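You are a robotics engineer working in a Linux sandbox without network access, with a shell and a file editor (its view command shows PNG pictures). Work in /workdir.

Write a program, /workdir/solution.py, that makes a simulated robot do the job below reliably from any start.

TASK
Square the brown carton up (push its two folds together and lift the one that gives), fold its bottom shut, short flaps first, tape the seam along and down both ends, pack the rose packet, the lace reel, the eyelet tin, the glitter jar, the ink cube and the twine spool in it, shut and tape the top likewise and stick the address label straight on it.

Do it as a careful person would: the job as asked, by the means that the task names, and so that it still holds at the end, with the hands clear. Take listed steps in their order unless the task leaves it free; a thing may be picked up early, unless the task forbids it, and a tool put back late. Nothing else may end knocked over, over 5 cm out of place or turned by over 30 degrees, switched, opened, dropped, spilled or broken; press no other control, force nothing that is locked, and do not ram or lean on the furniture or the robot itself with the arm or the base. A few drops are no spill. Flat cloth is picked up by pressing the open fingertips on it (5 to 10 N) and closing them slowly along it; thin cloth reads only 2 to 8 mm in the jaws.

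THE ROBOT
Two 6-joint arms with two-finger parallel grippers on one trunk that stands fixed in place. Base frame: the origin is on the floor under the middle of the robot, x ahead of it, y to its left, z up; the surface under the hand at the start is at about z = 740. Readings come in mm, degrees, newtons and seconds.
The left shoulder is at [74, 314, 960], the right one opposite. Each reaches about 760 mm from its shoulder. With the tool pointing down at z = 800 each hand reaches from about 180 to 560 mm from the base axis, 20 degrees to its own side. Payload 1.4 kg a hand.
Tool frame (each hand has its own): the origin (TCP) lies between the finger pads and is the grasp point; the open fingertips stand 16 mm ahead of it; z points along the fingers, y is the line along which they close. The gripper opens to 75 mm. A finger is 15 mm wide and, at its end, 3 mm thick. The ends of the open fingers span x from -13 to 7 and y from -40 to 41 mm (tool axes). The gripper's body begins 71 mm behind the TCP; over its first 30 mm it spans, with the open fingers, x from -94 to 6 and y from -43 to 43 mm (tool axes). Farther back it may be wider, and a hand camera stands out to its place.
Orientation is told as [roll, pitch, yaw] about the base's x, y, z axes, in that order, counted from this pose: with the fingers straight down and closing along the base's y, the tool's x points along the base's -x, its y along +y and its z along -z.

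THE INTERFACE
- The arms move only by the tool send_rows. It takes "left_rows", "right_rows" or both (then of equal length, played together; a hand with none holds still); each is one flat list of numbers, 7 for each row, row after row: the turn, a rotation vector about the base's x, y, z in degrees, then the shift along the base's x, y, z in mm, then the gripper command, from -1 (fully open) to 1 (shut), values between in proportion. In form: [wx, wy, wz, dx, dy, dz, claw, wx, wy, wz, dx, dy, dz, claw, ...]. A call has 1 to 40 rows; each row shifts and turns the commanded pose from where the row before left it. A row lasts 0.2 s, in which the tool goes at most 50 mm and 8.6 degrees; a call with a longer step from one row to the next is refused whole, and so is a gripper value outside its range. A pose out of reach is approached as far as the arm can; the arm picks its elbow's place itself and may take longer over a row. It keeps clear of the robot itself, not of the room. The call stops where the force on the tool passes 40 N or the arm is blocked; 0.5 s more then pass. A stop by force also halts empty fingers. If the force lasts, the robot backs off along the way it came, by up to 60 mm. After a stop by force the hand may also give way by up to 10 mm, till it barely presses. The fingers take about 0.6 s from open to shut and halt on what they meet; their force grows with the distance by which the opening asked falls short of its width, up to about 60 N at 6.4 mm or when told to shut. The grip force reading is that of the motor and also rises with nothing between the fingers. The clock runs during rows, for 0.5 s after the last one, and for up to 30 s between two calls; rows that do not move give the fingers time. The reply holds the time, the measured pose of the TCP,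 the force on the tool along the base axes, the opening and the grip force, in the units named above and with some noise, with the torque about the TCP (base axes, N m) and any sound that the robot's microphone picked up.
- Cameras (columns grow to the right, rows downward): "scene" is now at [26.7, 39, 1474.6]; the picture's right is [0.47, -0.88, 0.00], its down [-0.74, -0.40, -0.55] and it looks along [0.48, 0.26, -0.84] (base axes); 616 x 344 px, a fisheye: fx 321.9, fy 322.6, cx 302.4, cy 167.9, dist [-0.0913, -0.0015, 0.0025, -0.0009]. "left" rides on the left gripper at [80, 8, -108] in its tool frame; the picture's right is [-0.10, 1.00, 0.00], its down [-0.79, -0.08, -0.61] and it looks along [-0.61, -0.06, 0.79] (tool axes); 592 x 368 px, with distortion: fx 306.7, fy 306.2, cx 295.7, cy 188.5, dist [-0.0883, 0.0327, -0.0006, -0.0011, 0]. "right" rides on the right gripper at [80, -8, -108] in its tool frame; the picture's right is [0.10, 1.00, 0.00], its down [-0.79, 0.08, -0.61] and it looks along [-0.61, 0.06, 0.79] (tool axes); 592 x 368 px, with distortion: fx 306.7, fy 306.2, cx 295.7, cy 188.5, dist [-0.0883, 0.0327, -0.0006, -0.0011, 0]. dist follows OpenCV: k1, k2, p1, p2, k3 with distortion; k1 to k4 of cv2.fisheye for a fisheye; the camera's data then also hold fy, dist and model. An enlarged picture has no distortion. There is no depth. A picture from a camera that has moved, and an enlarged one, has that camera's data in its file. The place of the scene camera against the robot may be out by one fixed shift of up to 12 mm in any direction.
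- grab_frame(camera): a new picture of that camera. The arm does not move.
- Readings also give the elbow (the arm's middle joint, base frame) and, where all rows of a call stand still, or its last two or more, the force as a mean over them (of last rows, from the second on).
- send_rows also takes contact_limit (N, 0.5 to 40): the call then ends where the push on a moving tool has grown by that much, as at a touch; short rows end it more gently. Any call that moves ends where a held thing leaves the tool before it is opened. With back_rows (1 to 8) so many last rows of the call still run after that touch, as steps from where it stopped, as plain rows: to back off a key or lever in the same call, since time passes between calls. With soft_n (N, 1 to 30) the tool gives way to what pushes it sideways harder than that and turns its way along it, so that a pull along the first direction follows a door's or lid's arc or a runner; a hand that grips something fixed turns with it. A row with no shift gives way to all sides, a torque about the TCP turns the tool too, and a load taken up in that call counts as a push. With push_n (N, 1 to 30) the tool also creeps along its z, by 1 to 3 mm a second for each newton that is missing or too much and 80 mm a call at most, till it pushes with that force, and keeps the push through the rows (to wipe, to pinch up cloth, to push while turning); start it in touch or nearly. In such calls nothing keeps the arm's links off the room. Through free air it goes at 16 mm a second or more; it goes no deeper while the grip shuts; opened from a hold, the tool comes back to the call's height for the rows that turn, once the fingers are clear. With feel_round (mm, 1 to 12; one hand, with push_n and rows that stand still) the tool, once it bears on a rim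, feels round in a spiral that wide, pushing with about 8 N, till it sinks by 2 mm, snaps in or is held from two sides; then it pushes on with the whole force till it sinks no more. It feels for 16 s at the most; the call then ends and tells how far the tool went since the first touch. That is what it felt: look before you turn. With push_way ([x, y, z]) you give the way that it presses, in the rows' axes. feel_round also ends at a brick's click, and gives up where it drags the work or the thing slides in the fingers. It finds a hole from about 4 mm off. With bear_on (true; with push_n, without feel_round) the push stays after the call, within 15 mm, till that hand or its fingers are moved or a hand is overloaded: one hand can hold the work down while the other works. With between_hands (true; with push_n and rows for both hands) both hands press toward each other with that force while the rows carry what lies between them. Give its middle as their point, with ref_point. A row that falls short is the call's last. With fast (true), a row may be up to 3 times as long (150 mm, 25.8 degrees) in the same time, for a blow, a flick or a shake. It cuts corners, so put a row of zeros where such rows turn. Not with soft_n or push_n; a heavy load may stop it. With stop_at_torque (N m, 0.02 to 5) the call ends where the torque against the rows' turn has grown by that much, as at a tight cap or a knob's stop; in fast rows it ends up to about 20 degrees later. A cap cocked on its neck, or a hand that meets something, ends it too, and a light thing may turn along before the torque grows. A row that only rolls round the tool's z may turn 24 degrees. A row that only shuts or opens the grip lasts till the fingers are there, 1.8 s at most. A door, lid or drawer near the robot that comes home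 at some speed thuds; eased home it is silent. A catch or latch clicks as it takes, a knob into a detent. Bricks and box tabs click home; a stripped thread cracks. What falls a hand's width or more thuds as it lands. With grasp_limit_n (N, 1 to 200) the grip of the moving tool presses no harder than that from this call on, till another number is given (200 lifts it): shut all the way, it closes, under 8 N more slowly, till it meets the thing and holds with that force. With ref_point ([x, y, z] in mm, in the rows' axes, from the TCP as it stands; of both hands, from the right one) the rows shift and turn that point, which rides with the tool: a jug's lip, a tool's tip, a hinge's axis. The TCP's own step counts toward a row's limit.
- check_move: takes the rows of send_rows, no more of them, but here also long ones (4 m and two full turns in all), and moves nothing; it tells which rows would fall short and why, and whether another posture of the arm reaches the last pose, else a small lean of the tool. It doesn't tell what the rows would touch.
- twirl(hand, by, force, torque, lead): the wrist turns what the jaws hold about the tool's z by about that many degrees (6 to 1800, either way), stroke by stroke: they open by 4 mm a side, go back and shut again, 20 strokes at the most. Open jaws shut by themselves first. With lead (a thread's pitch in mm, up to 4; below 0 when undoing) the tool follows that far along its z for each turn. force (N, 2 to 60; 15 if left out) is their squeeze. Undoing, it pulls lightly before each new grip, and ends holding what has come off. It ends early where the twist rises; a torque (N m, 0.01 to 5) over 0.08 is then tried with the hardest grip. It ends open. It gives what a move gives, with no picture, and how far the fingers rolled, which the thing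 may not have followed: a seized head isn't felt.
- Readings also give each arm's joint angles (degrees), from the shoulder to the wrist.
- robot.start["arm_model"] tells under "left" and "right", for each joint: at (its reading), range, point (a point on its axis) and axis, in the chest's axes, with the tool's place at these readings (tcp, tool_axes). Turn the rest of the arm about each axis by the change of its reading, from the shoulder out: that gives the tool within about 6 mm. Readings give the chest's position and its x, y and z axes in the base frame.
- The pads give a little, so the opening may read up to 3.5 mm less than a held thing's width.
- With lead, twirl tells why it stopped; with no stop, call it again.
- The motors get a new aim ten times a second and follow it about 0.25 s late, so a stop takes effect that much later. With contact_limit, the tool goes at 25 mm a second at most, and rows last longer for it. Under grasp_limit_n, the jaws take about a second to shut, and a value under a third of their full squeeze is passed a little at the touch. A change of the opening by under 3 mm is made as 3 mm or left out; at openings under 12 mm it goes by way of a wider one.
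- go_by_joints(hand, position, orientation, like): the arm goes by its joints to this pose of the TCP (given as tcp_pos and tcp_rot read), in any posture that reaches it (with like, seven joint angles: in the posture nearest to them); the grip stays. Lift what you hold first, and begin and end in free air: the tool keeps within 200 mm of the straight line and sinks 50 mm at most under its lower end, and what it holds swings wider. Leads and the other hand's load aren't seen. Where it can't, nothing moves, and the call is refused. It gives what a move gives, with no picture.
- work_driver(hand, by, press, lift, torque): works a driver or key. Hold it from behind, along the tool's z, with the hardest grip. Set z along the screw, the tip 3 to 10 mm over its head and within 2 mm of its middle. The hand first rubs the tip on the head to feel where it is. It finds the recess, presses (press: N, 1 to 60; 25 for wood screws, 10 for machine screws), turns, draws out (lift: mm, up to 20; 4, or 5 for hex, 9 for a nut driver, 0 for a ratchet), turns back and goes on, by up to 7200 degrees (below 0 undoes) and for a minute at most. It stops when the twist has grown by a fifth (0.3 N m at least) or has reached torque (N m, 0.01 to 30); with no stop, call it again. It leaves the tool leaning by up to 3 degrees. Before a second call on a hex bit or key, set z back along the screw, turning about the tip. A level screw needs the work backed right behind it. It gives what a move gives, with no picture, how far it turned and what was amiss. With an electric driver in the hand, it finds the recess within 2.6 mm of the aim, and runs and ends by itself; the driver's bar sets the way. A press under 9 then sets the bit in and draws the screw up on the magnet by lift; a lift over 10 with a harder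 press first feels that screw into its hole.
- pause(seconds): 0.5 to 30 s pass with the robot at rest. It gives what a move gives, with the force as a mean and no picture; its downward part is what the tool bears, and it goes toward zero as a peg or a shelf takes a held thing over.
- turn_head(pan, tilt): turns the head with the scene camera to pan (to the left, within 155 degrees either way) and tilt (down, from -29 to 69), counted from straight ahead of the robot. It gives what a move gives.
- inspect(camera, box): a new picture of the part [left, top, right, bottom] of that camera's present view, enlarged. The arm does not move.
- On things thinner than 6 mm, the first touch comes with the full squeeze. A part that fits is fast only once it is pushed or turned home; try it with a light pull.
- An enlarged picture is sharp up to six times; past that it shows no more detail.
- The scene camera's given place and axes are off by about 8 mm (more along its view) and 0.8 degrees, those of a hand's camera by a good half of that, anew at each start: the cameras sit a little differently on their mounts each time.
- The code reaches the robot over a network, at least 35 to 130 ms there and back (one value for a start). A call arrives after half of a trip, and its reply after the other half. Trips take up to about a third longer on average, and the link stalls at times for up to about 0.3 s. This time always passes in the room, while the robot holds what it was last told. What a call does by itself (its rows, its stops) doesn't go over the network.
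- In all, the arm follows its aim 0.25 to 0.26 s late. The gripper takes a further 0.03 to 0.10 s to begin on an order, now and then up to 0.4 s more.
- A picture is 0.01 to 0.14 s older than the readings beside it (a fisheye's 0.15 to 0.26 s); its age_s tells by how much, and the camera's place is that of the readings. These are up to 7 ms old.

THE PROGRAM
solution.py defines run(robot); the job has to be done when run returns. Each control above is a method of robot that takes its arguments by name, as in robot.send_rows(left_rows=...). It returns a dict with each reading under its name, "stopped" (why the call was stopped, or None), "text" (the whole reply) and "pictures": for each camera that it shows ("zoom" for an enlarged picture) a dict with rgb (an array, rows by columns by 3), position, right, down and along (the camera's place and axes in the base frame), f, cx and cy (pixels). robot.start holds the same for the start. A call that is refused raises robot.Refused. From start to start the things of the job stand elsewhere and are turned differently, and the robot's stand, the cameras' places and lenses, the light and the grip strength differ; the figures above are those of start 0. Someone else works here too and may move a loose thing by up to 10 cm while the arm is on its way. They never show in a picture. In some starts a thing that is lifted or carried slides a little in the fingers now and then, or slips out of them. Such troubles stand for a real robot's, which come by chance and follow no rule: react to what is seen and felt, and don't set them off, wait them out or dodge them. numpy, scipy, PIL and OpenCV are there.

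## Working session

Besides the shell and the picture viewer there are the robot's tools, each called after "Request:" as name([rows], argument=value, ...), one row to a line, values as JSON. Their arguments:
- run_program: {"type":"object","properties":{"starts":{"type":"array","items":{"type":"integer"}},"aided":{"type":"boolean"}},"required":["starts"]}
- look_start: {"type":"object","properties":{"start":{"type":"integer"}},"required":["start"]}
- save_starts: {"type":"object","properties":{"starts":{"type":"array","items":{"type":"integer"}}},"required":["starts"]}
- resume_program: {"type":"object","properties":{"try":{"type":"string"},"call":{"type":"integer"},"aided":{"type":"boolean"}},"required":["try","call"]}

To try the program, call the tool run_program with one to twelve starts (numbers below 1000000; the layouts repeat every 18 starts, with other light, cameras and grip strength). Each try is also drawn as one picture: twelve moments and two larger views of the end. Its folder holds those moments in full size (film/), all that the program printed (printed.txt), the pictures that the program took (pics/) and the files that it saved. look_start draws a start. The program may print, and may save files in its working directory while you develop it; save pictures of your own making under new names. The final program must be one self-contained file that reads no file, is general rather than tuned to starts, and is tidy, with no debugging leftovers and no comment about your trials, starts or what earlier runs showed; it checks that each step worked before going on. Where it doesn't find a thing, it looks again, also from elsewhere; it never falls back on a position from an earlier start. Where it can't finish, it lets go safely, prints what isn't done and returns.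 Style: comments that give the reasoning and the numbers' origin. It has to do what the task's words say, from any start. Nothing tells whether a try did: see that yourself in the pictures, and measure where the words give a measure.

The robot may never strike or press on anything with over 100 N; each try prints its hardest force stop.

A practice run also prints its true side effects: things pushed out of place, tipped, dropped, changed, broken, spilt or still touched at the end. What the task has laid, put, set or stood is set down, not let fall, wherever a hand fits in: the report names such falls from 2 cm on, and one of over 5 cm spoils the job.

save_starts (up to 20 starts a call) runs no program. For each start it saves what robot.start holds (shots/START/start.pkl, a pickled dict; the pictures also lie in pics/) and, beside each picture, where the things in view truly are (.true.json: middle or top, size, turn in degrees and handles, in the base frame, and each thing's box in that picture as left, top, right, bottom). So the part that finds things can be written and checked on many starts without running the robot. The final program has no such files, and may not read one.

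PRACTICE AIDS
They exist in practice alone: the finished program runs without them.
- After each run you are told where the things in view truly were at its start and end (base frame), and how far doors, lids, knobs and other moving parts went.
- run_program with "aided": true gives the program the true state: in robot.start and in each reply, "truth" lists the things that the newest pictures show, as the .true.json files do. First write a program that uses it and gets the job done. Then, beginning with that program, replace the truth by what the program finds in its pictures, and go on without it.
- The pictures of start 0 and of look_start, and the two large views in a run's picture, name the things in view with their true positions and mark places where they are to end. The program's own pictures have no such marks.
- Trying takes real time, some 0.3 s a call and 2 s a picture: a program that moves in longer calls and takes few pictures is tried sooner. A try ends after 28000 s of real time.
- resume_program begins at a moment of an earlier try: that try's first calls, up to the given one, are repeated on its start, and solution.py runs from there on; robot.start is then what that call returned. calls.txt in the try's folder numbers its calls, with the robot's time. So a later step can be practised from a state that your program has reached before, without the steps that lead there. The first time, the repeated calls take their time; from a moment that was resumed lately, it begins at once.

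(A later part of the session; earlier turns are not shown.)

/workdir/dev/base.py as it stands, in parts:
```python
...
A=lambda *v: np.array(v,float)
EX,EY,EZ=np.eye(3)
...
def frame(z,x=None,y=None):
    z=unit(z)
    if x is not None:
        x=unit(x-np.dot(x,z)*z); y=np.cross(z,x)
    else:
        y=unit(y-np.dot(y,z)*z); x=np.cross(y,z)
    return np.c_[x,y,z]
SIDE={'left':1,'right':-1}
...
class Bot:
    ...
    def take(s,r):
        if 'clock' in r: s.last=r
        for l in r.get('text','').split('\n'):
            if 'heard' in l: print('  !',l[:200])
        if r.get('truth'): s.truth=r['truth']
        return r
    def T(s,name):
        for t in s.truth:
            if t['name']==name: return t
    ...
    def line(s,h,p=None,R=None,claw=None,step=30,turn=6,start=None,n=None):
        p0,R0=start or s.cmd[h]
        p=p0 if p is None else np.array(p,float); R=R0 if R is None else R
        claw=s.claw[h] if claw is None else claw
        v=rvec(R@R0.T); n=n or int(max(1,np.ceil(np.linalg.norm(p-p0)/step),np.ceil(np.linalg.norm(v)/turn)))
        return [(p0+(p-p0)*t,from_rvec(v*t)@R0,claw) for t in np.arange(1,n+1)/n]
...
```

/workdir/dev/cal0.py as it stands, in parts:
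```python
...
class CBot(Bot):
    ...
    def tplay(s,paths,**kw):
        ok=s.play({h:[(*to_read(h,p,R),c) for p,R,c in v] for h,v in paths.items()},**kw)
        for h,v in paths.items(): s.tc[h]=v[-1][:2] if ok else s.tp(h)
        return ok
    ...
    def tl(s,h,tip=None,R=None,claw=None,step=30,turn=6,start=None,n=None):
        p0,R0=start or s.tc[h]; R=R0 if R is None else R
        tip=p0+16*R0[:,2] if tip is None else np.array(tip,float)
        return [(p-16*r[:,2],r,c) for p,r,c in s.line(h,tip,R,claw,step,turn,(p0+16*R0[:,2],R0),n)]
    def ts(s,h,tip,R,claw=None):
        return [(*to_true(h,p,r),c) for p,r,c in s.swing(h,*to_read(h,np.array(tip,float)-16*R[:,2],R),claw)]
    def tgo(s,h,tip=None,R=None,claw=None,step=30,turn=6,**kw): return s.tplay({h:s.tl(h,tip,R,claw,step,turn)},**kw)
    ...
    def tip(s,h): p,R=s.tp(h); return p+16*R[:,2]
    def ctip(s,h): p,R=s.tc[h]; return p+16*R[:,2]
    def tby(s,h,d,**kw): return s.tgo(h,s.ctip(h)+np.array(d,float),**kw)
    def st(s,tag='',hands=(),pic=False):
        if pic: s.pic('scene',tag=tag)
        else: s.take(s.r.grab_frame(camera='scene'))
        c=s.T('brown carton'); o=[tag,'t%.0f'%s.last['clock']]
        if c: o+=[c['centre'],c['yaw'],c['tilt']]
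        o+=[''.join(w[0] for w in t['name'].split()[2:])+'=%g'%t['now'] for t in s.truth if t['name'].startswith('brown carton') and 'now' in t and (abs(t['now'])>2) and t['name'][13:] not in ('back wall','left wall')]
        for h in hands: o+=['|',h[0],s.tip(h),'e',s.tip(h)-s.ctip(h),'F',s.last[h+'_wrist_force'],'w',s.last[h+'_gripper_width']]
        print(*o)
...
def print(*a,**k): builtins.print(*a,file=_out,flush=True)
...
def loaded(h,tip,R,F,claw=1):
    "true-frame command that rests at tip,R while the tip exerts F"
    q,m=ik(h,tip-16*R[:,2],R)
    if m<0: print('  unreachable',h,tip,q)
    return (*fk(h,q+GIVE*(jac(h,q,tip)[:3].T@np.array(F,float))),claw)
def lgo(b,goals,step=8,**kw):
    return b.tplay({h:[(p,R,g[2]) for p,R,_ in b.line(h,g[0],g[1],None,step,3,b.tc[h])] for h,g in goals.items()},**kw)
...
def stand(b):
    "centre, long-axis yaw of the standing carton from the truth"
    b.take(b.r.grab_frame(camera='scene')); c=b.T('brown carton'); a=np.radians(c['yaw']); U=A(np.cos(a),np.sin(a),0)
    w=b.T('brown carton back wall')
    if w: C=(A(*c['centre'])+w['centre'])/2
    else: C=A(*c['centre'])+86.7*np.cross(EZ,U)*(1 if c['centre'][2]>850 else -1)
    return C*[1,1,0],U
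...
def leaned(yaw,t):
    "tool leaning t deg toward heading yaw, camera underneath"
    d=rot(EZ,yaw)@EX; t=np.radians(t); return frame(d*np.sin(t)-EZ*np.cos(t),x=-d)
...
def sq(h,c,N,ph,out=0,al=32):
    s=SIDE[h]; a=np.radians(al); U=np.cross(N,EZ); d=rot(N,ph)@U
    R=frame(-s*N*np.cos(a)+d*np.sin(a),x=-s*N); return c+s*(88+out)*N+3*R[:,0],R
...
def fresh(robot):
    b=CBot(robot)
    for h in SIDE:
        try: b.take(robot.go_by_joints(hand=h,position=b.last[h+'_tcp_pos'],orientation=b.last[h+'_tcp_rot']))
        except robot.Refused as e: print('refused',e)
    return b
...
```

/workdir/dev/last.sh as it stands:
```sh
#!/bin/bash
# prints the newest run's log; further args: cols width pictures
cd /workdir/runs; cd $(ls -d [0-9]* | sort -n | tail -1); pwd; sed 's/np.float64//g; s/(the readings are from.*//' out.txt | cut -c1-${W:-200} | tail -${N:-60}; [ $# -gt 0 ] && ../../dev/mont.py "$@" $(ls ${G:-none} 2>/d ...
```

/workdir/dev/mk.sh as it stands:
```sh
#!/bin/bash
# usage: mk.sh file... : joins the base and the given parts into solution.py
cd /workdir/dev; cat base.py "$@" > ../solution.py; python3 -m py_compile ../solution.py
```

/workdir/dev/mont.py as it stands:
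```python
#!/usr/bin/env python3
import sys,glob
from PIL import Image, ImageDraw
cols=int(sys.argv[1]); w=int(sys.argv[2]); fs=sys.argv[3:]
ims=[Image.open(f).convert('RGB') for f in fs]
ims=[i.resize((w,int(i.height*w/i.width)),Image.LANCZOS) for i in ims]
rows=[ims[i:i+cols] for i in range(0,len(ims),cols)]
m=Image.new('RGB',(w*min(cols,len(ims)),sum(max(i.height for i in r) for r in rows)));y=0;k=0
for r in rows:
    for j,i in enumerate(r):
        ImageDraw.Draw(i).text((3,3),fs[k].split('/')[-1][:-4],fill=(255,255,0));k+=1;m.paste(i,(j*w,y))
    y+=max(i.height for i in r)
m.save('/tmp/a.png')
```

```bash
cd /workdir; N=40 W=260 G='c.png d0.png d2.png d4.png d6.png e.png' dev/last.sh 2 500
```

```text
/workdir/runs/043_start0
[386.    4.5   0. ] [ 1. -0.  0.]
0 t440 [380.0, -82.0, 876.0] -2.0 90 bbf=90.5 lbf=98.1 fbf=90.4 | l [321.6 178.9 989.3] e [0.1 0.  0.1] F [0.1, 0.3, -0.6] w 0.0 | r [ 297.4 -339.4  894.8] e [-2.7 -7.5 -6.1] F [-1.0, 1.2, -4.6] w 21.8
gun [304.0, -372.0, 769.0] [[280.0, -464.0, 769.0]] 65.0 0 [740.0, 798.0]
a t452 [380.0, -82.0, 876.0] -2.0 90 fbf=90.4 bbf=90.5 lbf=98.1 rbf=98.9 | l [387.8 116.2 875. ] e [-1.5  0.7  0.7] F [0.6, -0.3, 2.0] w 0.0 | r [ 379.4 -106.6  875.4] e [-0.7  0.   2. ] F [0.2, -0.2, 3.0] w 50.8
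b t454 [380.0, -80.0, 876.0] -2.0 90 bbf=90.5 fbf=90.4 lbf=98.1 rbf=98.9 | l [390.5  96.4 867.2] e [ 2.1  5.8 -7. ] F [2.7, 7.4, -0.8] w 0.0 | r [385.9 -85.6 869.4] e [ 4.9 -3.9 -4. ] F [-2.2, -8.6, 0.9] w 50.8
c t456 [380.0, -80.0, 876.0] -2.0 90 bbf=90.5 fbf=90.4 lbf=98.1 rbf=98.8 | l [391.1  95.3 868.4] e [  6.2  10.3 -14.1] F [-1.3, 11.6, 0.1] w 0.0 | r [385.3 -84.7 869.7] e [10.8 -7.6 -8.1] F [-0.2, -12.3, 1.9] w 50.8
d0 t458 [381.0, -83.0, 876.0] -1.0 90 bbf=90.5 fbf=90.4 rbf=98.8 rw=87.9 | l [422.3  91.8 892.8] e [  6.4  11.7 -12.7] F [4.4, 12.7, -1.4] w 0.0 | r [421.1 -88.6 894.4] e [10.1 -7.  -6.3] F [-3.6, -10.9, 2.2] w 50.8
d1 t460 [381.0, -80.0, 876.0] -6.0 87 bbf=90.5 fbf=90.4 rbf=98.7 lbf=98 rw=87.9 | l [424.3  90.3 928.8] e [  8.5  10.2 -11.7] F [1.5, 9.1, -3.1] w 0.0 | r [415.9 -88.2 927.2] e [  3.4  -6.6 -10.2] F [-1.9, -9.3, -3.8] w 51.0
d2 t461 [379.0, -75.0, 876.0] -7.0 90 bbf=90.5 fbf=90.4 rbf=98.5 lbf=97.8 rw=87.9 | l [417.3  81.2 945.8] e [ 1.6  1.1 -1.7] F [-0.5, 0.4, -1.0] w 0.0 | r [413.2 -81.4 947.2] e [-1.3  0.2  1.4] F [-2.6, 0.5, 0.3] w 50.8
d3 t463 [379.0, -75.0, 876.0] -7.0 90 bbf=90.5 fbf=90.4 rbf=98.5 lbf=97.8 rw=87.9 | l [417.4  80.9 946.6] e [ 1.6  0.9 -0.9] F [-0.4, -0.2, -1.8] w 0.0 | r [417.8 -81.2 947. ] e [0.2 0.4 0.3] F [-3.6, 1.2, -0.1] w 50.8
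d4 t465 [379.0, -75.0, 876.0] -7.0 90 bbf=90.5 fbf=90.4 rbf=98.5 lbf=97.8 rw=87.9 | l [416.2  80.3 936. ] e [0.4 0.2 0.5] F [0.8, 0.9, 0.9] w 0.0 | r [420.8 -79.4 941.9] e [-0.1  2.2  7.4] F [-4.3, 1.8, 2.4] w 50.8
d5 t467 [380.0, -76.0, 876.0] -7.0 90 bbf=90.4 fbf=90.3 rbf=98.5 lbf=97.8 rw=87.9 | l [416.   74.8 931.4] e [ 0.1 -5.2 35.8] F [-3.1, 13.3, 19.2] w 0.0 | r [429.  -76.5 944.6] e [ 5.   5.1 51.3] F [-12.9, -12.9, 26.9] w 48.5
  stopped: stopped in row 3 (right hand): the force on the tool passed its limit at 42 N 
d6 t469 [385.0, -78.0, 876.0] -5.0 90 bbf=90.4 fbf=90.3 rbf=98.5 lbf=97.8 rw=87.9 | l [414.4  73.8 936.8] e [0. 0. 0.] F [-1.5, 1.1, 2.8] w 0.0 | r [432.1 -76.7 951.7] e [0. 0. 0.] F [1.6, -3.6, 5.1] w 47.2
  stopped: stopped in row 20 (right hand): the force on the tool passed its limit at 42 N 
  stopped: stopped in row 16 (right hand): the force on the tool passed its limit at 41 N 
e t480 [395.0, -74.0, 876.0] -2.0 90 bbf=90.4 fbf=90.3 rbf=98.2 lbf=97.6
f t484 [395.0, -74.0, 876.0] -2.0 90 bbf=90.4 rbf=98.2 lbf=97.6 fbf=90.3 rw=87.9
{'name': 'brown carton', 'centre': [395.0, -74.0, 876.0], 'size': [240.0, 101.0, 4.0], 'yaw': -2.0, 'tilt': 90, 'foot_top_z': [826.0, 927.0]}
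```

View /tmp/a.png

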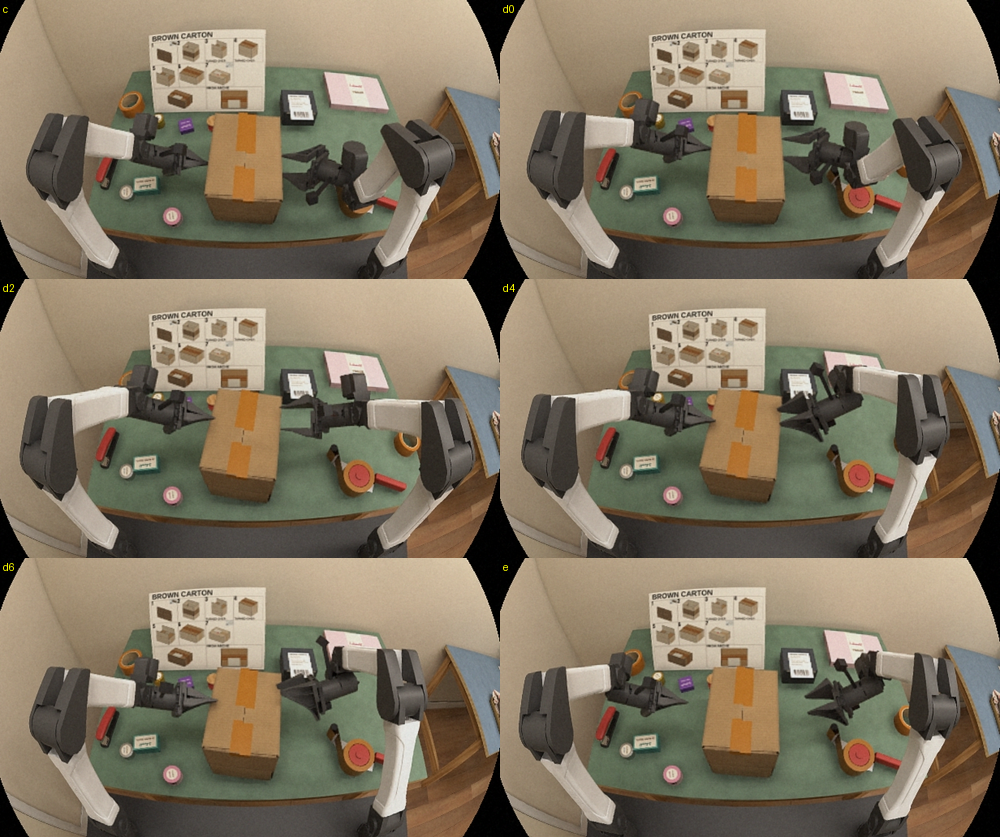

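```bash
cd /workdir/runs/043_start0; cat calls.txt | cut -c1-220 | sed -n 1,60p | tail -40; cat printed.txt | head
```

```text
21 37.7 s send_rows
22 37.8 s grab_frame
23 40.3 s send_rows
24 40.4 s grab_frame
25 42.2 s send_rows
26 42.4 s grab_frame
27 45.0 s send_rows
28 45.1 s grab_frame
29 46.8 s send_rows
30 46.9 s grab_frame
31 48.1 s send_rows
32 48.2 s grab_frame
33 52.4 s send_rows
34 55.2 s send_rows
35 56.1 s send_rows
36 56.9 s send_rows
37 57.7 s send_rows
38 57.8 s grab_frame
39 58.6 s send_rows
40 60.5 s send_rows
41 60.6 s grab_frame
42 62.1 s send_rows
43 62.2 s grab_frame
44 63.8 s send_rows
45 63.9 s grab_frame
46 66.0 s send_rows
47 66.1 s grab_frame
48 68.8 s send_rows
49 68.9 s grab_frame
50 71.5 s send_rows
51 71.7 s grab_frame
52 72.7 s send_rows
53 72.8 s grab_frame
54 74.7 s send_rows
55 74.9 s grab_frame
56 76.7 s send_rows
57 76.8 s grab_frame
58 78.5 s send_rows
59 78.6 s grab_frame
60 80.4 s send_rows
Traceback (most recent call last):
  File "solution.py", line 298, in run
    park(b,['right']); b.st('f'); t=b.T('brown carton'); print(t); print([ (t['name'],t['centre']) for t in b.truth if 'carton' in t['name']])
                                                                                      ~^^^^^^^^^^
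KeyError: 'centre'
```

```bash
cd /workdir/dev; grep -n "" ../runs/043_start0/calls.txt | sed -n '325,345p' | cut -c1-60; cat > e26.py <<'E'
def run(robot):
    b=fresh(robot); C,U=stand(b); U=U*np.sign(U[0]); N=np.cross(EZ,U); print(C,U); b.st('0',SIDE)
    def go(c,F,al,out=0,step=4,claw=1):
        goal={h:loaded(h,*sq(h,c,N,75,out,al),-SIDE[h]*F*N,claw) for h in SIDE}
        n=max(len(b.line(h,g[0],g[1],None,step,4,b.tc[h])) for h,g in goal.items())
        return b.tplay({h:[(p,R,g[2]) for p,R,_ in b.line(h,g[0],g[1],start=b.tc[h],n=n)] for h,g in goal.items()})
    for al,F in ((40,9),(40,18),(20,9),(50,9)):
        C,U=stand(b); U=U*np.sign(U[0]); N=np.cross(EZ,U); c=C+880*EZ; print('al',al,F)
        go(c,0,al,25,15); go(c,0,al); go(c,F,al); b.st('c',SIDE)
        for dz in (6,12,18): go(c+dz*EZ,F,al,step=2); b.st(f'z{dz}',SIDE)
        b.take(robot.pause(seconds=2)); b.st('w')
        go(c,F,al,step=3); go(c+20*U,F,al,step=3); b.st('x',SIDE); go(c,F,al,step=3); go(c,0,al); go(c,0,al,20)
E
./mk.sh cal0.py e26.py
```

```text
325:325 439.2 s go_by_joints
326:326 440.1 s go_by_joints
327:327 440.2 s grab_frame
328:328 440.3 s grab_frame
329:329 441.9 s send_rows
330:330 443.9 s send_rows
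331:331 446.6 s send_rows
332:332 448.0 s send_rows
333:333 448.1 s grab_frame
334:334 451.2 s send_rows
335:335 452.4 s send_rows
336:336 452.6 s grab_frame
337:337 454.4 s send_rows
338:338 454.5 s grab_frame
339:339 456.0 s send_rows
340:340 456.1 s grab_frame
341:341 457.9 s send_rows
342:342 458.1 s grab_frame
343:343 459.8 s send_rows
344:344 459.9 s grab_frame
345:345 461.3 s send_rows
```

Request:
resume_program(try="043_start0", call=336, aided=true)

```text
start 0: the program ran to its end; ended at 541 s after 80 calls; force stops 0; side effects: none; picture: runs/044_start0/film.png
truly, at the start (base frame, mm): brown carton middle [405.0, 35.0, 742.0], turned -90.0 degrees; rose packet middle [387.0, 220.0, 757.0], turned 75.0 degrees; brown carton inside top [360.0, 35.0, 828.0], turned -90.0 degrees; lace reel middle [267.0, 219.0, 753.0], turned 16.0 degrees; eyelet tin middle [332.0, 386.0, 753.0], turned 11.0 degrees; glitter jar middle [620.0, 325.0, 759.0], turned 45.0 degrees; ink cube middle [603.0, 218.0, 752.0], turned 109.0 degrees; twine spool middle [607.0, 117.0, 759.0], turned -140.0 degrees; address label middle [640.0, -180.0, 815.0], turned -90.0 degrees; brown carton back bottom flap middle [311.0, -135.0, 752.0], turned to 0.0 degrees (shut 90.0, open 0.0); brown carton front bottom flap middle [311.0, 35.0, 742.0], turned to 0.0 degrees (shut 90.0, open 0.0); brown carton left bottom flap middle [315.0, 70.0, 749.0], turned to 0.0 degrees (shut 90.0, open 0.0); brown carton back wall middle [405.0, -135.0, 752.0], turned to 178.0 degrees (shut 90.0, open 0.0); brown carton left wall middle [405.0, 70.0, 749.0], turned to 2.0 degrees (shut 90.0, open 0.0); brown carton back top flap middle [499.0, -135.0, 752.0], turned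 to 0.0 degrees (shut 90.0, open 0.0); second stapler arm middle [417.0, 485.0, 781.0], turned to -0.0 degrees (shut 0.0, open 9.0)
truly, at the end (base frame, mm): brown carton middle [390.0, -76.0, 876.0], turned 7.0 degrees; rose packet middle [364.0, 318.0, 757.0], turned 100.0 degrees; brown carton inside top [379.0, 10.0, 921.0], turned 7.0 degrees; lace reel middle [267.0, 219.0, 753.0], turned 16.0 degrees; eyelet tin middle [332.0, 386.0, 753.0], turned 11.0 degrees; glitter jar middle [620.0, 325.0, 759.0], turned 45.0 degrees; ink cube middle [603.0, 218.0, 752.0], turned 109.0 degrees; twine spool middle [607.0, 117.0, 759.0], turned -140.0 degrees; address label middle [640.0, -180.0, 815.0], turned -90.0 degrees; brown carton back wall middle [375.0, 97.0, 876.0], turned to 92.1 degrees (shut 90.0, open 0.0); brown carton front bottom flap middle [385.0, -33.0, 927.0], turned to 90.2 degrees (shut 90.0, open 0.0); brown carton back bottom flap middle [380.0, 54.0, 927.0], turned to 90.3 degrees (shut 90.0, open 0.0); brown carton front top flap middle [390.0, -76.0, 783.0], turned to 0.6 degrees (shut 90.0, open 0.0); brown carton back top flap middle [375.0, 96.0, 783.0], turned to 1.1 degrees (shut 90.0, open 0.0); brown carton left bottom flap middle [304.0, -1.0, 917.0], turned to 97.9 degrees (shut 90.0, open 0.0); brown carton left wall middle [262.0, -4.0, 876.0], turned to 87.9 degrees (shut 90.0, open 0.0)
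truly, parts that move: brown carton back bottom flap turns from 90 (shut) to 0 (open) degrees: 0 at the start, 0 to 90.5 on the way, 90.3 at the end; brown carton front bottom flap turns from 90 (shut) to 0 (open) degrees: 0 at the start, 0 to 90.4 on the way, 90.2 at the end; brown carton left bottom flap turns from 90 (shut) to 0 (open) degrees: 0 at the start, 0 to 98.1 on the way, 97.9 at the end; brown carton back wall turns from 90 (shut) to 0 (open) degrees: 178 at the start, 92.1 to 178 on the way, 92.1 at the end; brown carton left wall turns from 90 (shut) to 0 (open) degrees: 2 at the start, 2 to 87.9 on the way, 87.9 at the end; brown carton back top flap turns from 90 (shut) to 0 (open) degrees: 0 at the start, 0 to 1.6 on the way, 1.1 at the end; second stapler arm turns from 0 (shut) to 9 (open) degrees: -0 at the start, -0 to -0 on the way, -0 at the end; brown carton left top flap turns from 90 (shut) to 0 (open) degrees: -0 at the start, -0 to -0 on the way, -0 at the end
```

```bash
cd /workdir; N=60 W=260 dev/last.sh | sed 's/ [a-z]*f=[0-9.]*//g; s/ rw=[0-9.]*//'
```

```text
/workdir/runs/044_start0
[386.    4.5   0. ] [ 1. -0.  0.]
0 t454 [380.0, -82.0, 876.0] -2.0 90 | l [387.6 115.9 875.4] e [-0.2 -0.3  0.1] F [0.3, 1.1, 0.1] w 0.0 | r [ 379.  -106.4  875.7] e [-0.2  0.1  0.1] F [0.7, -0.4, -1.7] w 50.8
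al 40 9
c t461 [381.0, -81.0, 876.0] -1.0 90 | l [389.6  94.9 877.4] e [  4.7   9.9 -13.1] F [4.2, 11.7, -1.1] w 0.0 | r [385.2 -86.1 877.3] e [  5.9 -10.4 -13.4] F [2.6, -8.5, -0.2] w 0.0
z6 t462 [382.0, -81.0, 876.0] -1.0 90 | l [389.4  94.5 883.5] e [  4.6   9.6 -13. ] F [0.2, 10.3, -0.7] w 0.0 | r [384.9 -86.8 882.4] e [  5.7 -11.  -14.3] F [0.0, -9.1, -1.6] w 0.0
z12 t464 [382.0, -81.0, 876.0] -1.0 90 | l [390.2  94.1 889.9] e [  5.3   9.1 -12.6] F [1.4, 12.5, -1.3] w 0.0 | r [384.2 -86.6 888.3] e [  5.  -10.8 -14.4] F [-0.7, -11.1, -1.8] w 0.0
z18 t465 [382.0, -81.0, 876.0] -1.0 90 | l [388.9  94.3 896. ] e [  4.1   9.3 -12.4] F [0.1, 11.9, -3.5] w 0.0 | r [384.6 -86.5 894. ] e [  5.4 -10.8 -14.6] F [0.0, -11.1, -1.7] w 0.0
w t468 [382.0, -81.0, 876.0] -1.0 90
x t472 [382.0, -82.0, 876.0] 0.0 90 | l [409.7  94.  876.6] e [  4.9   9.9 -13.9] F [-4.9, 11.1, 1.9] w 0.0 | r [406.1 -87.3 877.3] e [  7.  -11.  -13.4] F [-3.4, -10.1, 0.8] w 0.0
al 40 18
c t482 [384.0, -80.0, 876.0] 1.0 90 | l [385.5  95.2 879. ] e [  7.6  14.  -20. ] F [0.6, 16.2, -0.7] w 0.0 | r [387.1 -83.8 879.4] e [  9.2 -14.6 -19.7] F [-4.5, -16.6, 0.9] w 0.0
z6 t483 [384.0, -79.0, 876.0] 2.0 90 | l [385.   95.7 884.4] e [  7.1  14.5 -20.6] F [1.2, 16.9, -1.8] w 0.0 | r [386.7 -83.4 884.9] e [  8.9 -14.2 -20.2] F [0.0, -16.2, -1.7] w 0.0
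z12 t484 [384.0, -79.0, 876.0] 2.0 90 | l [384.6  95.7 888.9] e [  6.7  14.5 -22.1] F [-0.3, 15.5, -2.1] w 0.0 | r [387.1 -83.4 889.8] e [  9.3 -14.2 -21.2] F [0.0, -16.8, -1.9] w 0.0
z18 t486 [384.0, -79.0, 876.0] 2.0 90 | l [384.9  95.3 895.6] e [  7.   14.1 -21.4] F [-0.6, 17.5, -1.8] w 0.0 | r [386.5 -83.4 896.4] e [  8.7 -14.3 -20.7] F [-0.2, -16.0, -1.2] w 0.0
w t488 [384.0, -79.0, 876.0] 2.0 90
x t492 [385.0, -81.0, 876.0] 3.0 90 | l [404.8  94.9 878.4] e [  7.   14.  -20.6] F [-5.1, 14.3, 1.1] w 0.0 | r [408.3 -83.8 880.5] e [ 10.7 -15.1 -18.6] F [-1.1, -15.3, -0.2] w 0.0
al 20 9
c t503 [386.0, -77.0, 876.0] 4.0 90 | l [378.8  96.8 881.8] e [ 1.6  3.8 -3.2] F [-1.3, 9.1, -1.9] w 0.0 | r [389.3 -81.2 882.2] e [ 3.3 -4.3 -2.8] F [0.7, -9.5, -0.2] w 0.0
z6 t504 [386.0, -77.0, 876.0] 4.0 90 | l [378.6  96.7 888. ] e [ 1.5  3.7 -3.1] F [-2.5, 8.6, -1.8] w 0.0 | r [388.2 -81.4 887.7] e [ 2.2 -4.5 -3.4] F [1.8, -10.9, -1.4] w 0.0
z12 t506 [386.0, -77.0, 876.0] 4.0 90 | l [378.7  96.6 893.5] e [ 1.6  3.6 -3.5] F [0.5, 8.3, -2.1] w 0.0 | r [388.3 -81.6 892.9] e [ 2.3 -4.7 -4.1] F [0.8, -7.7, -0.8] w 0.0
z18 t507 [387.0, -77.0, 876.0] 4.0 90 | l [378.   96.7 899.6] e [ 0.9  3.8 -3.5] F [-0.7, 9.6, -2.3] w 0.0 | r [388.6 -81.6 898.5] e [ 2.6 -4.7 -4.5] F [2.2, -10.3, -1.2] w 0.0
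w t510 [387.0, -77.0, 876.0] 4.0 90
x t514 [387.0, -77.0, 876.0] 5.0 90 | l [397.9  98.6 882.3] e [ 0.8  4.8 -2.8] F [-4.2, 7.6, 1.7] w 0.0 | r [409.8 -79.7 882.4] e [ 3.9 -4.  -2.7] F [-1.9, -8.5, 0.5] w 0.0
al 50 9
c t525 [388.0, -76.0, 876.0] 5.0 90 | l [374.2  99.6 876.2] e [  1.5  13.4 -16.4] F [0.5, 9.9, 0.5] w 0.0 | r [390.8 -81.1 878.2] e [  5.3 -14.4 -13.9] F [3.9, -10.0, -1.1] w 0.0
z6 t526 [388.0, -76.0, 876.0] 6.0 90 | l [373.7  99.9 883. ] e [  1.1  13.6 -15.6] F [-0.9, 9.6, -2.3] w 0.0 | r [390.5 -81.1 882.4] e [  4.9 -14.3 -15.6] F [2.1, -9.5, -1.3] w 0.0
z12 t527 [388.0, -76.0, 876.0] 6.0 90 | l [374.4 100.2 888.4] e [  1.9  13.9 -16.2] F [-2.0, 8.3, -2.0] w 0.0 | r [391.1 -80.9 888.1] e [  5.6 -14.1 -15.9] F [1.4, -10.1, -1.6] w 0.0
z18 t529 [388.0, -76.0, 876.0] 6.0 90 | l [375.   99.8 895.2] e [  2.5  13.5 -15.4] F [3.1, 10.6, -1.8] w 0.0 | r [392.  -81.2 894.7] e [  6.4 -14.5 -15.4] F [1.7, -9.2, -1.9] w 0.0
w t532 [388.0, -76.0, 876.0] 6.0 90
x t536 [390.0, -76.0, 876.0] 7.0 90 | l [393.2 101.8 877.5] e [  0.8  14.  -15. ] F [-3.2, 8.7, -0.1] w 0.0 | r [412.  -79.2 879.3] e [  6.6 -14.4 -12.7] F [-0.7, -8.2, 0.5] w 0.0
```

```bash
cd /workdir/dev; cat > e27.py <<'E'
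def run(robot):
    b=fresh(robot); C,U=stand(b); U=U*np.sign(U[0]); N=np.cross(EZ,U); print(C,U); b.st('0',SIDE)
    b.tplay({h:b.tl(h,b.ctip(h)+[0,20*SIDE[h],100]) for h in SIDE})
    for t,claw in ((30,1),(30,-.5)):
        C,U=stand(b); R=leaned(-45,t); p=C+A(-30,30,929)
        b.tgo('left',p+[0,0,30],R,claw); b.tgo('left',p+[0,0,3],step=6); lgo(b,{'left':loaded('left',p,R,A(0,0,-6),claw)},step=3); b.st('top',['left'])
        for d in (15,30): lgo(b,{'left':loaded('left',p+[d,0,0],R,A(0,0,-6),claw)},step=3); b.st('drag',['left'])
        b.tgo('left',b.tip('left')+[0,0,30],R,step=6)
    b.tby('left',[0,120,0],claw=1)
    def go(c,F,pose,out=0,step=4,claw=1):
        goal={h:loaded(h,*pose(h,c,out),-SIDE[h]*F*N,claw) for h in SIDE}
        n=max(len(b.line(h,g[0],g[1],None,step,4,b.tc[h])) for h,g in goal.items())
        return b.tplay({h:[(p,R,g[2]) for p,R,_ in b.line(h,g[0],g[1],start=b.tc[h],n=n)] for h,g in goal.items()})
    def side(h,c,out):
        n=N*SIDE[h]; t=np.radians(25); R=frame(U*np.sin(t)-EZ*np.cos(t)-.05*n,y=-n*SIDE[h]*-1); return c+n*(96+out),R
    def flare(h,c,out):
        n=N*SIDE[h]; t=np.radians(50); R=frame(-n*np.sin(t)-EZ*np.cos(t),x=n); return c+n*(96+out),R
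    for pose in (side,flare):
        C,U=stand(b); U=U*np.sign(U[0]); N=np.cross(EZ,U); c=C+(915 if pose is side else 880)*EZ; F=9
        b.tplay({h:b.ts(h,*pose(h,c+30*EZ,50),1) for h in SIDE}); go(c,0,pose,25,10); go(c,0,pose); go(c,F,pose); b.st(pose.__name__,SIDE,True)
        for dz in (5,10): go(c+dz*EZ,F,pose,step=2); b.st(f'z{dz}',SIDE)
        go(c,F,pose,step=3); go(c+20*U,F,pose,step=3); b.st('x',SIDE); go(c,F,pose,step=3); go(c,0,pose); go(c,0,pose,40)
E
./mk.sh cal0.py e27.py
```

```text
(no output)
```

Request:
resume_program(try="043_start0", call=336, aided=true)

```text
start 0: the program ran to its end; ended at 526 s after 58 calls; force stops 0; side effects: none; picture: runs/045_start0/film.png
truly, at the start (base frame, mm): brown carton middle [405.0, 35.0, 742.0], turned -90.0 degrees; rose packet middle [387.0, 220.0, 757.0], turned 75.0 degrees; brown carton inside top [360.0, 35.0, 828.0], turned -90.0 degrees; lace reel middle [267.0, 219.0, 753.0], turned 16.0 degrees; eyelet tin middle [332.0, 386.0, 753.0], turned 11.0 degrees; glitter jar middle [620.0, 325.0, 759.0], turned 45.0 degrees; ink cube middle [603.0, 218.0, 752.0], turned 109.0 degrees; twine spool middle [607.0, 117.0, 759.0], turned -140.0 degrees; address label middle [640.0, -180.0, 815.0], turned -90.0 degrees; brown carton back bottom flap middle [311.0, -135.0, 752.0], turned to 0.0 degrees (shut 90.0, open 0.0); brown carton front bottom flap middle [311.0, 35.0, 742.0], turned to 0.0 degrees (shut 90.0, open 0.0); brown carton left bottom flap middle [315.0, 70.0, 749.0], turned to 0.0 degrees (shut 90.0, open 0.0); brown carton back wall middle [405.0, -135.0, 752.0], turned to 178.0 degrees (shut 90.0, open 0.0); brown carton left wall middle [405.0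, 70.0, 749.0], turned to 2.0 degrees (shut 90.0, open 0.0); brown carton back top flap middle [499.0, -135.0, 752.0], turned to 0.0 degrees (shut 90.0, open 0.0); second stapler arm middle [417.0, 485.0, 781.0], turned to -0.0 degrees (shut 0.0, open 9.0)
truly, at the end (base frame, mm): brown carton middle [420.0, -84.0, 876.0], turned -2.0 degrees; rose packet middle [364.0, 318.0, 757.0], turned 100.0 degrees; brown carton inside top [423.0, 2.0, 921.0], turned -2.0 degrees; lace reel middle [267.0, 219.0, 753.0], turned 16.0 degrees; eyelet tin middle [332.0, 386.0, 753.0], turned 11.0 degrees; ink cube middle [603.0, 218.0, 752.0], turned 109.0 degrees; twine spool middle [607.0, 117.0, 759.0], turned -140.0 degrees; address label middle [640.0, -180.0, 815.0], turned -90.0 degrees; brown carton back wall middle [433.0, 89.0, 876.0], turned to 92.1 degrees (shut 90.0, open 0.0); brown carton front bottom flap middle [421.0, -41.0, 927.0], turned to 90.3 degrees (shut 90.0, open 0.0); brown carton back bottom flap middle [431.0, 46.0, 927.0], turned to 90.4 degrees (shut 90.0, open 0.0); brown carton front top flap middle [420.0, -84.0, 783.0], turned to 0.8 degrees (shut 90.0, open 0.0); brown carton back top flap middle [433.0, 88.0, 783.0], turned to 1.0 degrees (shut 90.0, open 0.0); brown carton left bottom flap middle [347.0, 4.0, 917.0], turned to 98.0 degrees (shut 90.0, open 0.0); brown carton left wall middle [305.0, 7.0, 876.0], turned to 87.9 degrees (shut 90.0, open 0.0); brown carton right wall middle [548.0, -2.0, 876.0], turned to 87.9 degrees (shut 90.0, open 0.0)
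truly, parts that move: brown carton back bottom flap turns from 90 (shut) to 0 (open) degrees: 0 at the start, 0 to 90.5 on the way, 90.4 at the end; brown carton front bottom flap turns from 90 (shut) to 0 (open) degrees: 0 at the start, 0 to 90.4 on the way, 90.3 at the end; brown carton left bottom flap turns from 90 (shut) to 0 (open) degrees: 0 at the start, 0 to 98.1 on the way, 98 at the end; brown carton back wall turns from 90 (shut) to 0 (open) degrees: 178 at the start, 92.1 to 178 on the way, 92.1 at the end; brown carton left wall turns from 90 (shut) to 0 (open) degrees: 2 at the start, 2 to 87.9 on the way, 87.9 at the end; brown carton back top flap turns from 90 (shut) to 0 (open) degrees: 0 at the start, -1.1 to 1.6 on the way, 1 at the end; second stapler arm turns from 0 (shut) to 9 (open) degrees: -0 at the start, -0 to -0 on the way, -0 at the end; brown carton front top flap turns from 90 (shut) to 0 (open) degrees: 0.6 at the start, 0.6 to 1.1 on the way, 0.8 at the end
```

```bash
cd /workdir; N=60 W=260 dev/last.sh | sed 's/ [a-z]*f=[0-9.]*//g; s/ rw=[0-9.]*//'
```

```text
/workdir/runs/045_start0
[386.    4.5   0. ] [ 1. -0.  0.]
0 t454 [380.0, -82.0, 876.0] -2.0 90 | l [387.6 115.9 875.4] e [-0.2 -0.3  0.1] F [0.3, 1.1, 0.1] w 0.0 | r [ 379.  -106.4  875.7] e [-0.2  0.1  0.1] F [0.7, -0.4, -1.7] w 50.8
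top t464 [380.0, -83.0, 876.0] -2.0 90 | l [355.4  35.5 930.6] e [ 5.  -4.3  6.9] F [-1.6, 2.1, 8.1] w 0.0
drag t466 [382.0, -87.0, 876.0] -2.0 90 | l [359.3  32.9 930.2] e [-6.  -6.7  6.7] F [-4.3, 0.7, 10.8] w 0.0
drag t468 [397.0, -88.0, 876.0] -2.0 90 | l [374.9  31.3 930.1] e [-5.3 -8.3  6.6] F [-5.8, 0.4, 9.4] w 0.0
top t474 [398.0, -87.0, 876.0] -2.0 90 | l [373.2  30.8 930.3] e [ 4.4 -4.4  6.8] F [-2.7, 1.8, 5.3] w 56.0
drag t476 [406.0, -88.0, 876.0] -3.0 90 | l [383.6  30.5 930.1] e [-0.1 -4.5  6.7] F [-6.7, 1.5, 9.4] w 55.8
drag t478 [419.0, -88.0, 876.0] -3.0 90 | l [396.8  31.4 929.6] e [-1.9 -3.6  6.2] F [-7.3, 2.2, 8.4] w 55.8
side t491 [419.0, -86.0, 878.0] -3.0 90 | l [431.   88.9 916. ] e [-0.9 19.2 -3.9] F [-2.6, 6.7, -0.7] w 0.0 | r [422.1 -90.3 916.3] e [ -2.9 -20.1  -4.2] F [-3.1, -6.7, -1.2] w 0.0
z5 t492 [419.0, -86.0, 882.0] -3.0 91 | l [429.5  89.9 917.9] e [-2.3 20.1 -6.9] F [-0.3, 5.5, -2.4] w 0.0 | r [422.  -89.6 920.3] e [ -2.9 -19.4  -5. ] F [-0.9, -5.9, -1.6] w 0.0
z10 t494 [418.0, -85.0, 886.0] -3.0 91 | l [429.2  89.8 923.6] e [-2.6 20.  -6.2] F [0.5, 5.3, -2.6] w 0.0 | r [420.7 -89.4 924.7] e [ -4.3 -19.1  -5.7] F [-0.5, -6.6, -1.9] w 0.0
x t497 [438.0, -87.0, 878.0] -3.0 91 | l [448.3  87.8 915.6] e [-3.4 19.1 -4.1] F [-3.1, 6.2, -1.4] w 0.0 | r [440.1 -91.3 916.2] e [ -4.6 -20.   -4.1] F [-3.9, -6.2, -2.0] w 0.0
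flare t513 [419.0, -83.0, 876.0] -3.0 90 | l [430.4  92.6 883.8] e [ 1.9 11.2 -7. ] F [2.2, 5.5, 0.3] w 0.0 | r [420.  -89.3 884.4] e [-0.  -8.4 -6.5] F [1.7, -4.1, 0.6] w 0.0
z5 t515 [419.0, -84.0, 876.0] -3.0 90 | l [430.2  92.3 887.8] e [ 1.6 10.9 -8. ] F [0.2, 4.8, -1.0] w 0.0 | r [420.2 -89.6 887.6] e [ 0.1 -8.7 -8.3] F [1.9, -4.6, -0.7] w 0.0
z10 t516 [419.0, -84.0, 876.0] -3.0 90 | l [430.3  92.6 892.5] e [ 1.7 11.2 -8.3] F [-0.4, 4.7, -1.3] w 0.0 | r [419.9 -89.7 892.4] e [-0.1 -8.8 -8.6] F [-0.6, -4.5, -2.2] w 0.0
x t520 [419.0, -84.0, 876.0] -3.0 90 | l [450.1  91.6 883.6] e [ 1.7 11.5 -7.3] F [-5.8, 3.7, -0.5] w 0.0 | r [440.5 -90.9 884.2] e [ 0.6 -9.2 -6.7] F [-3.6, -4.3, -0.4] w 0.0
```

```bash
cd /workdir/dev
cat > e28.py <<'E'
def run(robot):
    b=fresh(robot); C,U=stand(b); U=U*np.sign(U[0]); N=np.cross(EZ,U); print(C,U); b.st('0',SIDE)
    def go(c,F,out=0,step=4):
        goal={h:loaded(h,*side(h,c,out),-SIDE[h]*F*N,1) for h in SIDE}
        n=max(len(b.line(h,g[0],g[1],None,step,4,b.tc[h])) for h,g in goal.items())
        return b.tplay({h:[(p,R,g[2]) for p,R,_ in b.line(h,g[0],g[1],start=b.tc[h],n=n)] for h,g in goal.items()})
    def side(h,c,out):
        n=N*SIDE[h]; t=np.radians(45); R=frame(-n*np.sin(t)-EZ*np.cos(t)+.25*U,x=-U); return c+n*(91+out),R
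    c=C-90*U+813*EZ; F=5
    go(c+60*EZ,0,50,20); go(c,0,20,10); go(c,0); b.st('a',SIDE); go(c,F); b.st('b',SIDE,True)
    c1=A(372,0,0)
    for j,(f,z) in enumerate(((0,830),(.2,870),(.4,910),(.6,945),(.8,962),(1,970),(1,952))):
        go((c+(c1-c)*f)*[1,1,0]+z*EZ,F,step=6); b.st(f'd{j}',SIDE,True)
    c=c1+952*EZ; go(c,0); go(c,0,40); b.st('e',[],True)
    print(b.T('brown carton')); print([(t['name'],t.get('centre')) for t in b.truth if 'carton' in t['name']])
E
./mk.sh cal0.py e28.py
```

```text
(no output)
```

Request:
resume_program(try="043_start0", call=336, aided=true)

```text
start 0: the program ran to its end; ended at 481 s after 27 calls; force stops 0; side effects: none; picture: runs/046_start0/film.png
truly, at the start (base frame, mm): brown carton middle [405.0, 35.0, 742.0], turned -90.0 degrees; rose packet middle [387.0, 220.0, 757.0], turned 75.0 degrees; brown carton inside top [360.0, 35.0, 828.0], turned -90.0 degrees; lace reel middle [267.0, 219.0, 753.0], turned 16.0 degrees; eyelet tin middle [332.0, 386.0, 753.0], turned 11.0 degrees; glitter jar middle [620.0, 325.0, 759.0], turned 45.0 degrees; ink cube middle [603.0, 218.0, 752.0], turned 109.0 degrees; twine spool middle [607.0, 117.0, 759.0], turned -140.0 degrees; address label middle [640.0, -180.0, 815.0], turned -90.0 degrees; brown carton back bottom flap middle [311.0, -135.0, 752.0], turned to 0.0 degrees (shut 90.0, open 0.0); brown carton front bottom flap middle [311.0, 35.0, 742.0], turned to 0.0 degrees (shut 90.0, open 0.0); brown carton left bottom flap middle [315.0, 70.0, 749.0], turned to 0.0 degrees (shut 90.0, open 0.0); brown carton back wall middle [405.0, -135.0, 752.0], turned to 178.0 degrees (shut 90.0, open 0.0); brown carton left wall middle [405.0, 70.0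, 749.0], turned to 2.0 degrees (shut 90.0, open 0.0); brown carton back top flap middle [499.0, -135.0, 752.0], turned to 0.0 degrees (shut 90.0, open 0.0); second stapler arm middle [417.0, 485.0, 781.0], turned to -0.0 degrees (shut 0.0, open 9.0)
truly, at the end (base frame, mm): brown carton middle [652.0, -118.0, 859.0], turned 179.0 degrees; rose packet middle [364.0, 318.0, 757.0], turned 100.0 degrees; brown carton inside top [681.0, -30.0, 829.0], turned 179.0 degrees; lace reel middle [267.0, 219.0, 753.0], turned 16.0 degrees; eyelet tin middle [332.0, 386.0, 753.0], turned 11.0 degrees; glitter jar middle [620.0, 325.0, 759.0], turned 45.0 degrees; ink cube middle [603.0, 218.0, 752.0], turned 109.0 degrees; twine spool middle [607.0, 117.0, 759.0], turned -140.0 degrees; address label middle [640.0, -180.0, 815.0], turned -90.0 degrees; brown carton right top flap middle [499.0, -34.0, 842.0], turned to 0.8 degrees (shut 90.0, open 0.0); brown carton front top flap middle [588.0, -121.0, 928.0], turned to 0.7 degrees (shut 90.0, open 0.0); brown carton back top flap middle [581.0, 51.0, 928.0], turned to 1.3 degrees (shut 90.0, open 0.0); brown carton right wall middle [560.0, -31.0, 776.0], turned to 87.9 degrees (shut 90.0, open 0.0); red tape gun middle [304.0, -372.0, 769.0], turned 65.0 degrees; brown carton back wall middle [645.0, 55.0, 860.0], turned to 92.1 degrees (shut 90.0, open 0.0); brown carton left top flap middle [676.0, -35.0, 1009.0], turned to 0.2 degrees (shut 90.0, open 0.0)
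truly, parts that move: brown carton back bottom flap turns from 90 (shut) to 0 (open) degrees: 0 at the start, 0 to 90.5 on the way, 90.4 at the end; brown carton front bottom flap turns from 90 (shut) to 0 (open) degrees: 0 at the start, 0 to 90.4 on the way, 90.3 at the end; brown carton left bottom flap turns from 90 (shut) to 0 (open) degrees: 0 at the start, 0 to 98.1 on the way, 97.5 at the end; brown carton back wall turns from 90 (shut) to 0 (open) degrees: 178 at the start, 92.1 to 178 on the way, 92.1 at the end; brown carton left wall turns from 90 (shut) to 0 (open) degrees: 2 at the start, 2 to 87.9 on the way, 87.9 at the end; brown carton back top flap turns from 90 (shut) to 0 (open) degrees: 0 at the start, 0 to 2.2 on the way, 1.3 at the end; second stapler arm turns from 0 (shut) to 9 (open) degrees: -0 at the start, -0 to -0 on the way, -0 at the end; brown carton front top flap turns from 90 (shut) to 0 (open) degrees: 0.6 at the start, 0.6 to 0.7 on the way, 0.7 at the end
```

```bash
cd /workdir; N=60 W=300 G='b.png d1.png d3.png d5.png d6.png e.png' dev/last.sh 3 400 | sed 's/ [a-z]*bf=[0-9.]*//g; s/ rw=[0-9.]*//'
```

```text
/workdir/runs/046_start0
[386.    4.5   0. ] [ 1. -0.  0.]
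0 t454 [380.0, -82.0, 876.0] -2.0 90 | l [387.6 115.9 875.4] e [-0.2 -0.3  0.1] F [0.3, 1.1, 0.1] w 0.0 | r [ 379.  -106.4  875.7] e [-0.2  0.1  0.1] F [0.7, -0.4, -1.7] w 50.8
a t463 [380.0, -82.0, 876.0] -2.0 90 | l [298.7  98.7 814.2] e [-0.5  0.1  1.2] F [1.7, -0.3, -0.4] w 0.0 | r [292.2 -83.6 813.7] e [-0.7 -0.3  0.7] F [-1.0, -0.5, 1.2] w 0.0
b t464 [380.0, -82.0, 876.0] -2.0 90 | l [298.7  96.1 815.7] e [ 1.1  3.1 -3. ] F [-1.6, 2.2, 0.0] w 0.0 | r [291.7 -81.4 816.1] e [-0.7 -3.8 -2.9] F [-1.5, -1.7, 0.9] w 0.0
d0 t466 [384.0, -82.0, 884.0] -2.0 90 | l [299.1  96.1 832.2] e [ 1.5  3.  -3.5] F [1.8, 1.7, -3.6] w 0.0 | r [291.6 -81.5 831.9] e [-0.7 -3.9 -4.1] F [-0.2, -1.9, -2.7] w 0.0
d1 t468 [409.0, -84.0, 902.0] -2.0 90 | l [313.5  94.  872.2] e [ 0.9  2.5 -3.5] F [0.3, 1.4, -1.3] w 0.0 | r [308.  -84.7 870.8] e [ 0.8 -5.6 -5.1] F [0.1, -1.4, -2.4] w 0.0
d2 t470 [429.0, -85.0, 915.0] -2.0 90 | l [329.9  94.2 911.4] e [ 2.3  4.3 -4.3] F [-0.3, 1.3, -1.6] w 0.0 | r [322.6 -85.7 911.4] e [ 0.5 -5.  -4.5] F [-1.5, -1.3, -2.3] w 0.0
d3 t472 [444.0, -86.0, 924.0] -2.0 90 | l [345.6  92.9 945.9] e [ 2.9  4.6 -4.8] F [-2.2, 2.6, -0.3] w 0.0 | r [338.3 -86.9 946.5] e [ 1.2 -4.7 -4.3] F [-1.8, -3.2, -3.8] w 0.0
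d4 t474 [453.0, -87.0, 924.0] -2.0 90 | l [360.4  92.2 964.6] e [ 2.6  5.5 -3. ] F [-3.9, 3.4, -1.1] w 0.0 | r [353.2 -87.9 963.2] e [ 1.1 -4.2 -4.5] F [-4.0, -1.8, -2.4] w 0.0
d5 t475 [467.0, -87.0, 922.0] -1.0 90 | l [374.8  90.6 971.1] e [ 1.8  5.5 -4.5] F [-2.9, 3.0, 0.0] w 0.0 | r [369.6 -89.7 970.7] e [ 2.3 -4.6 -5. ] F [-4.8, -3.2, -0.9] w 0.0
d6 t477 [463.0, -89.0, 915.0] -1.0 88 btf=2.2 | l [374.4  89.8 955.2] e [ 1.5  4.7 -2.4] F [-0.5, 2.6, 2.1] w 0.0 | r [367.6 -90.  954.4] e [ 0.3 -4.9 -3.3] F [0.1, -3.4, 2.0] w 0.0
e t480 [652.0, -118.0, 859.0] 179.0 88
{'name': 'brown carton', 'centre': [652.0, -118.0, 859.0], 'size': [240.0, 101.0, 4.0], 'yaw': 179.0, 'tilt': 88, 'foot_top_z': [740.0, 978.0]}
[('brown carton', [652.0, -118.0, 859.0]), ('brown carton inside', None), ('brown carton right top flap', [499.0, -34.0, 842.0]), ('brown carton front top flap', [588.0, -121.0, 928.0]), ('brown carton back top flap', [581.0, 51.0, 928.0]), ('brown carton right wall', [560.0, -31.0, 776.0]), ('brown
```

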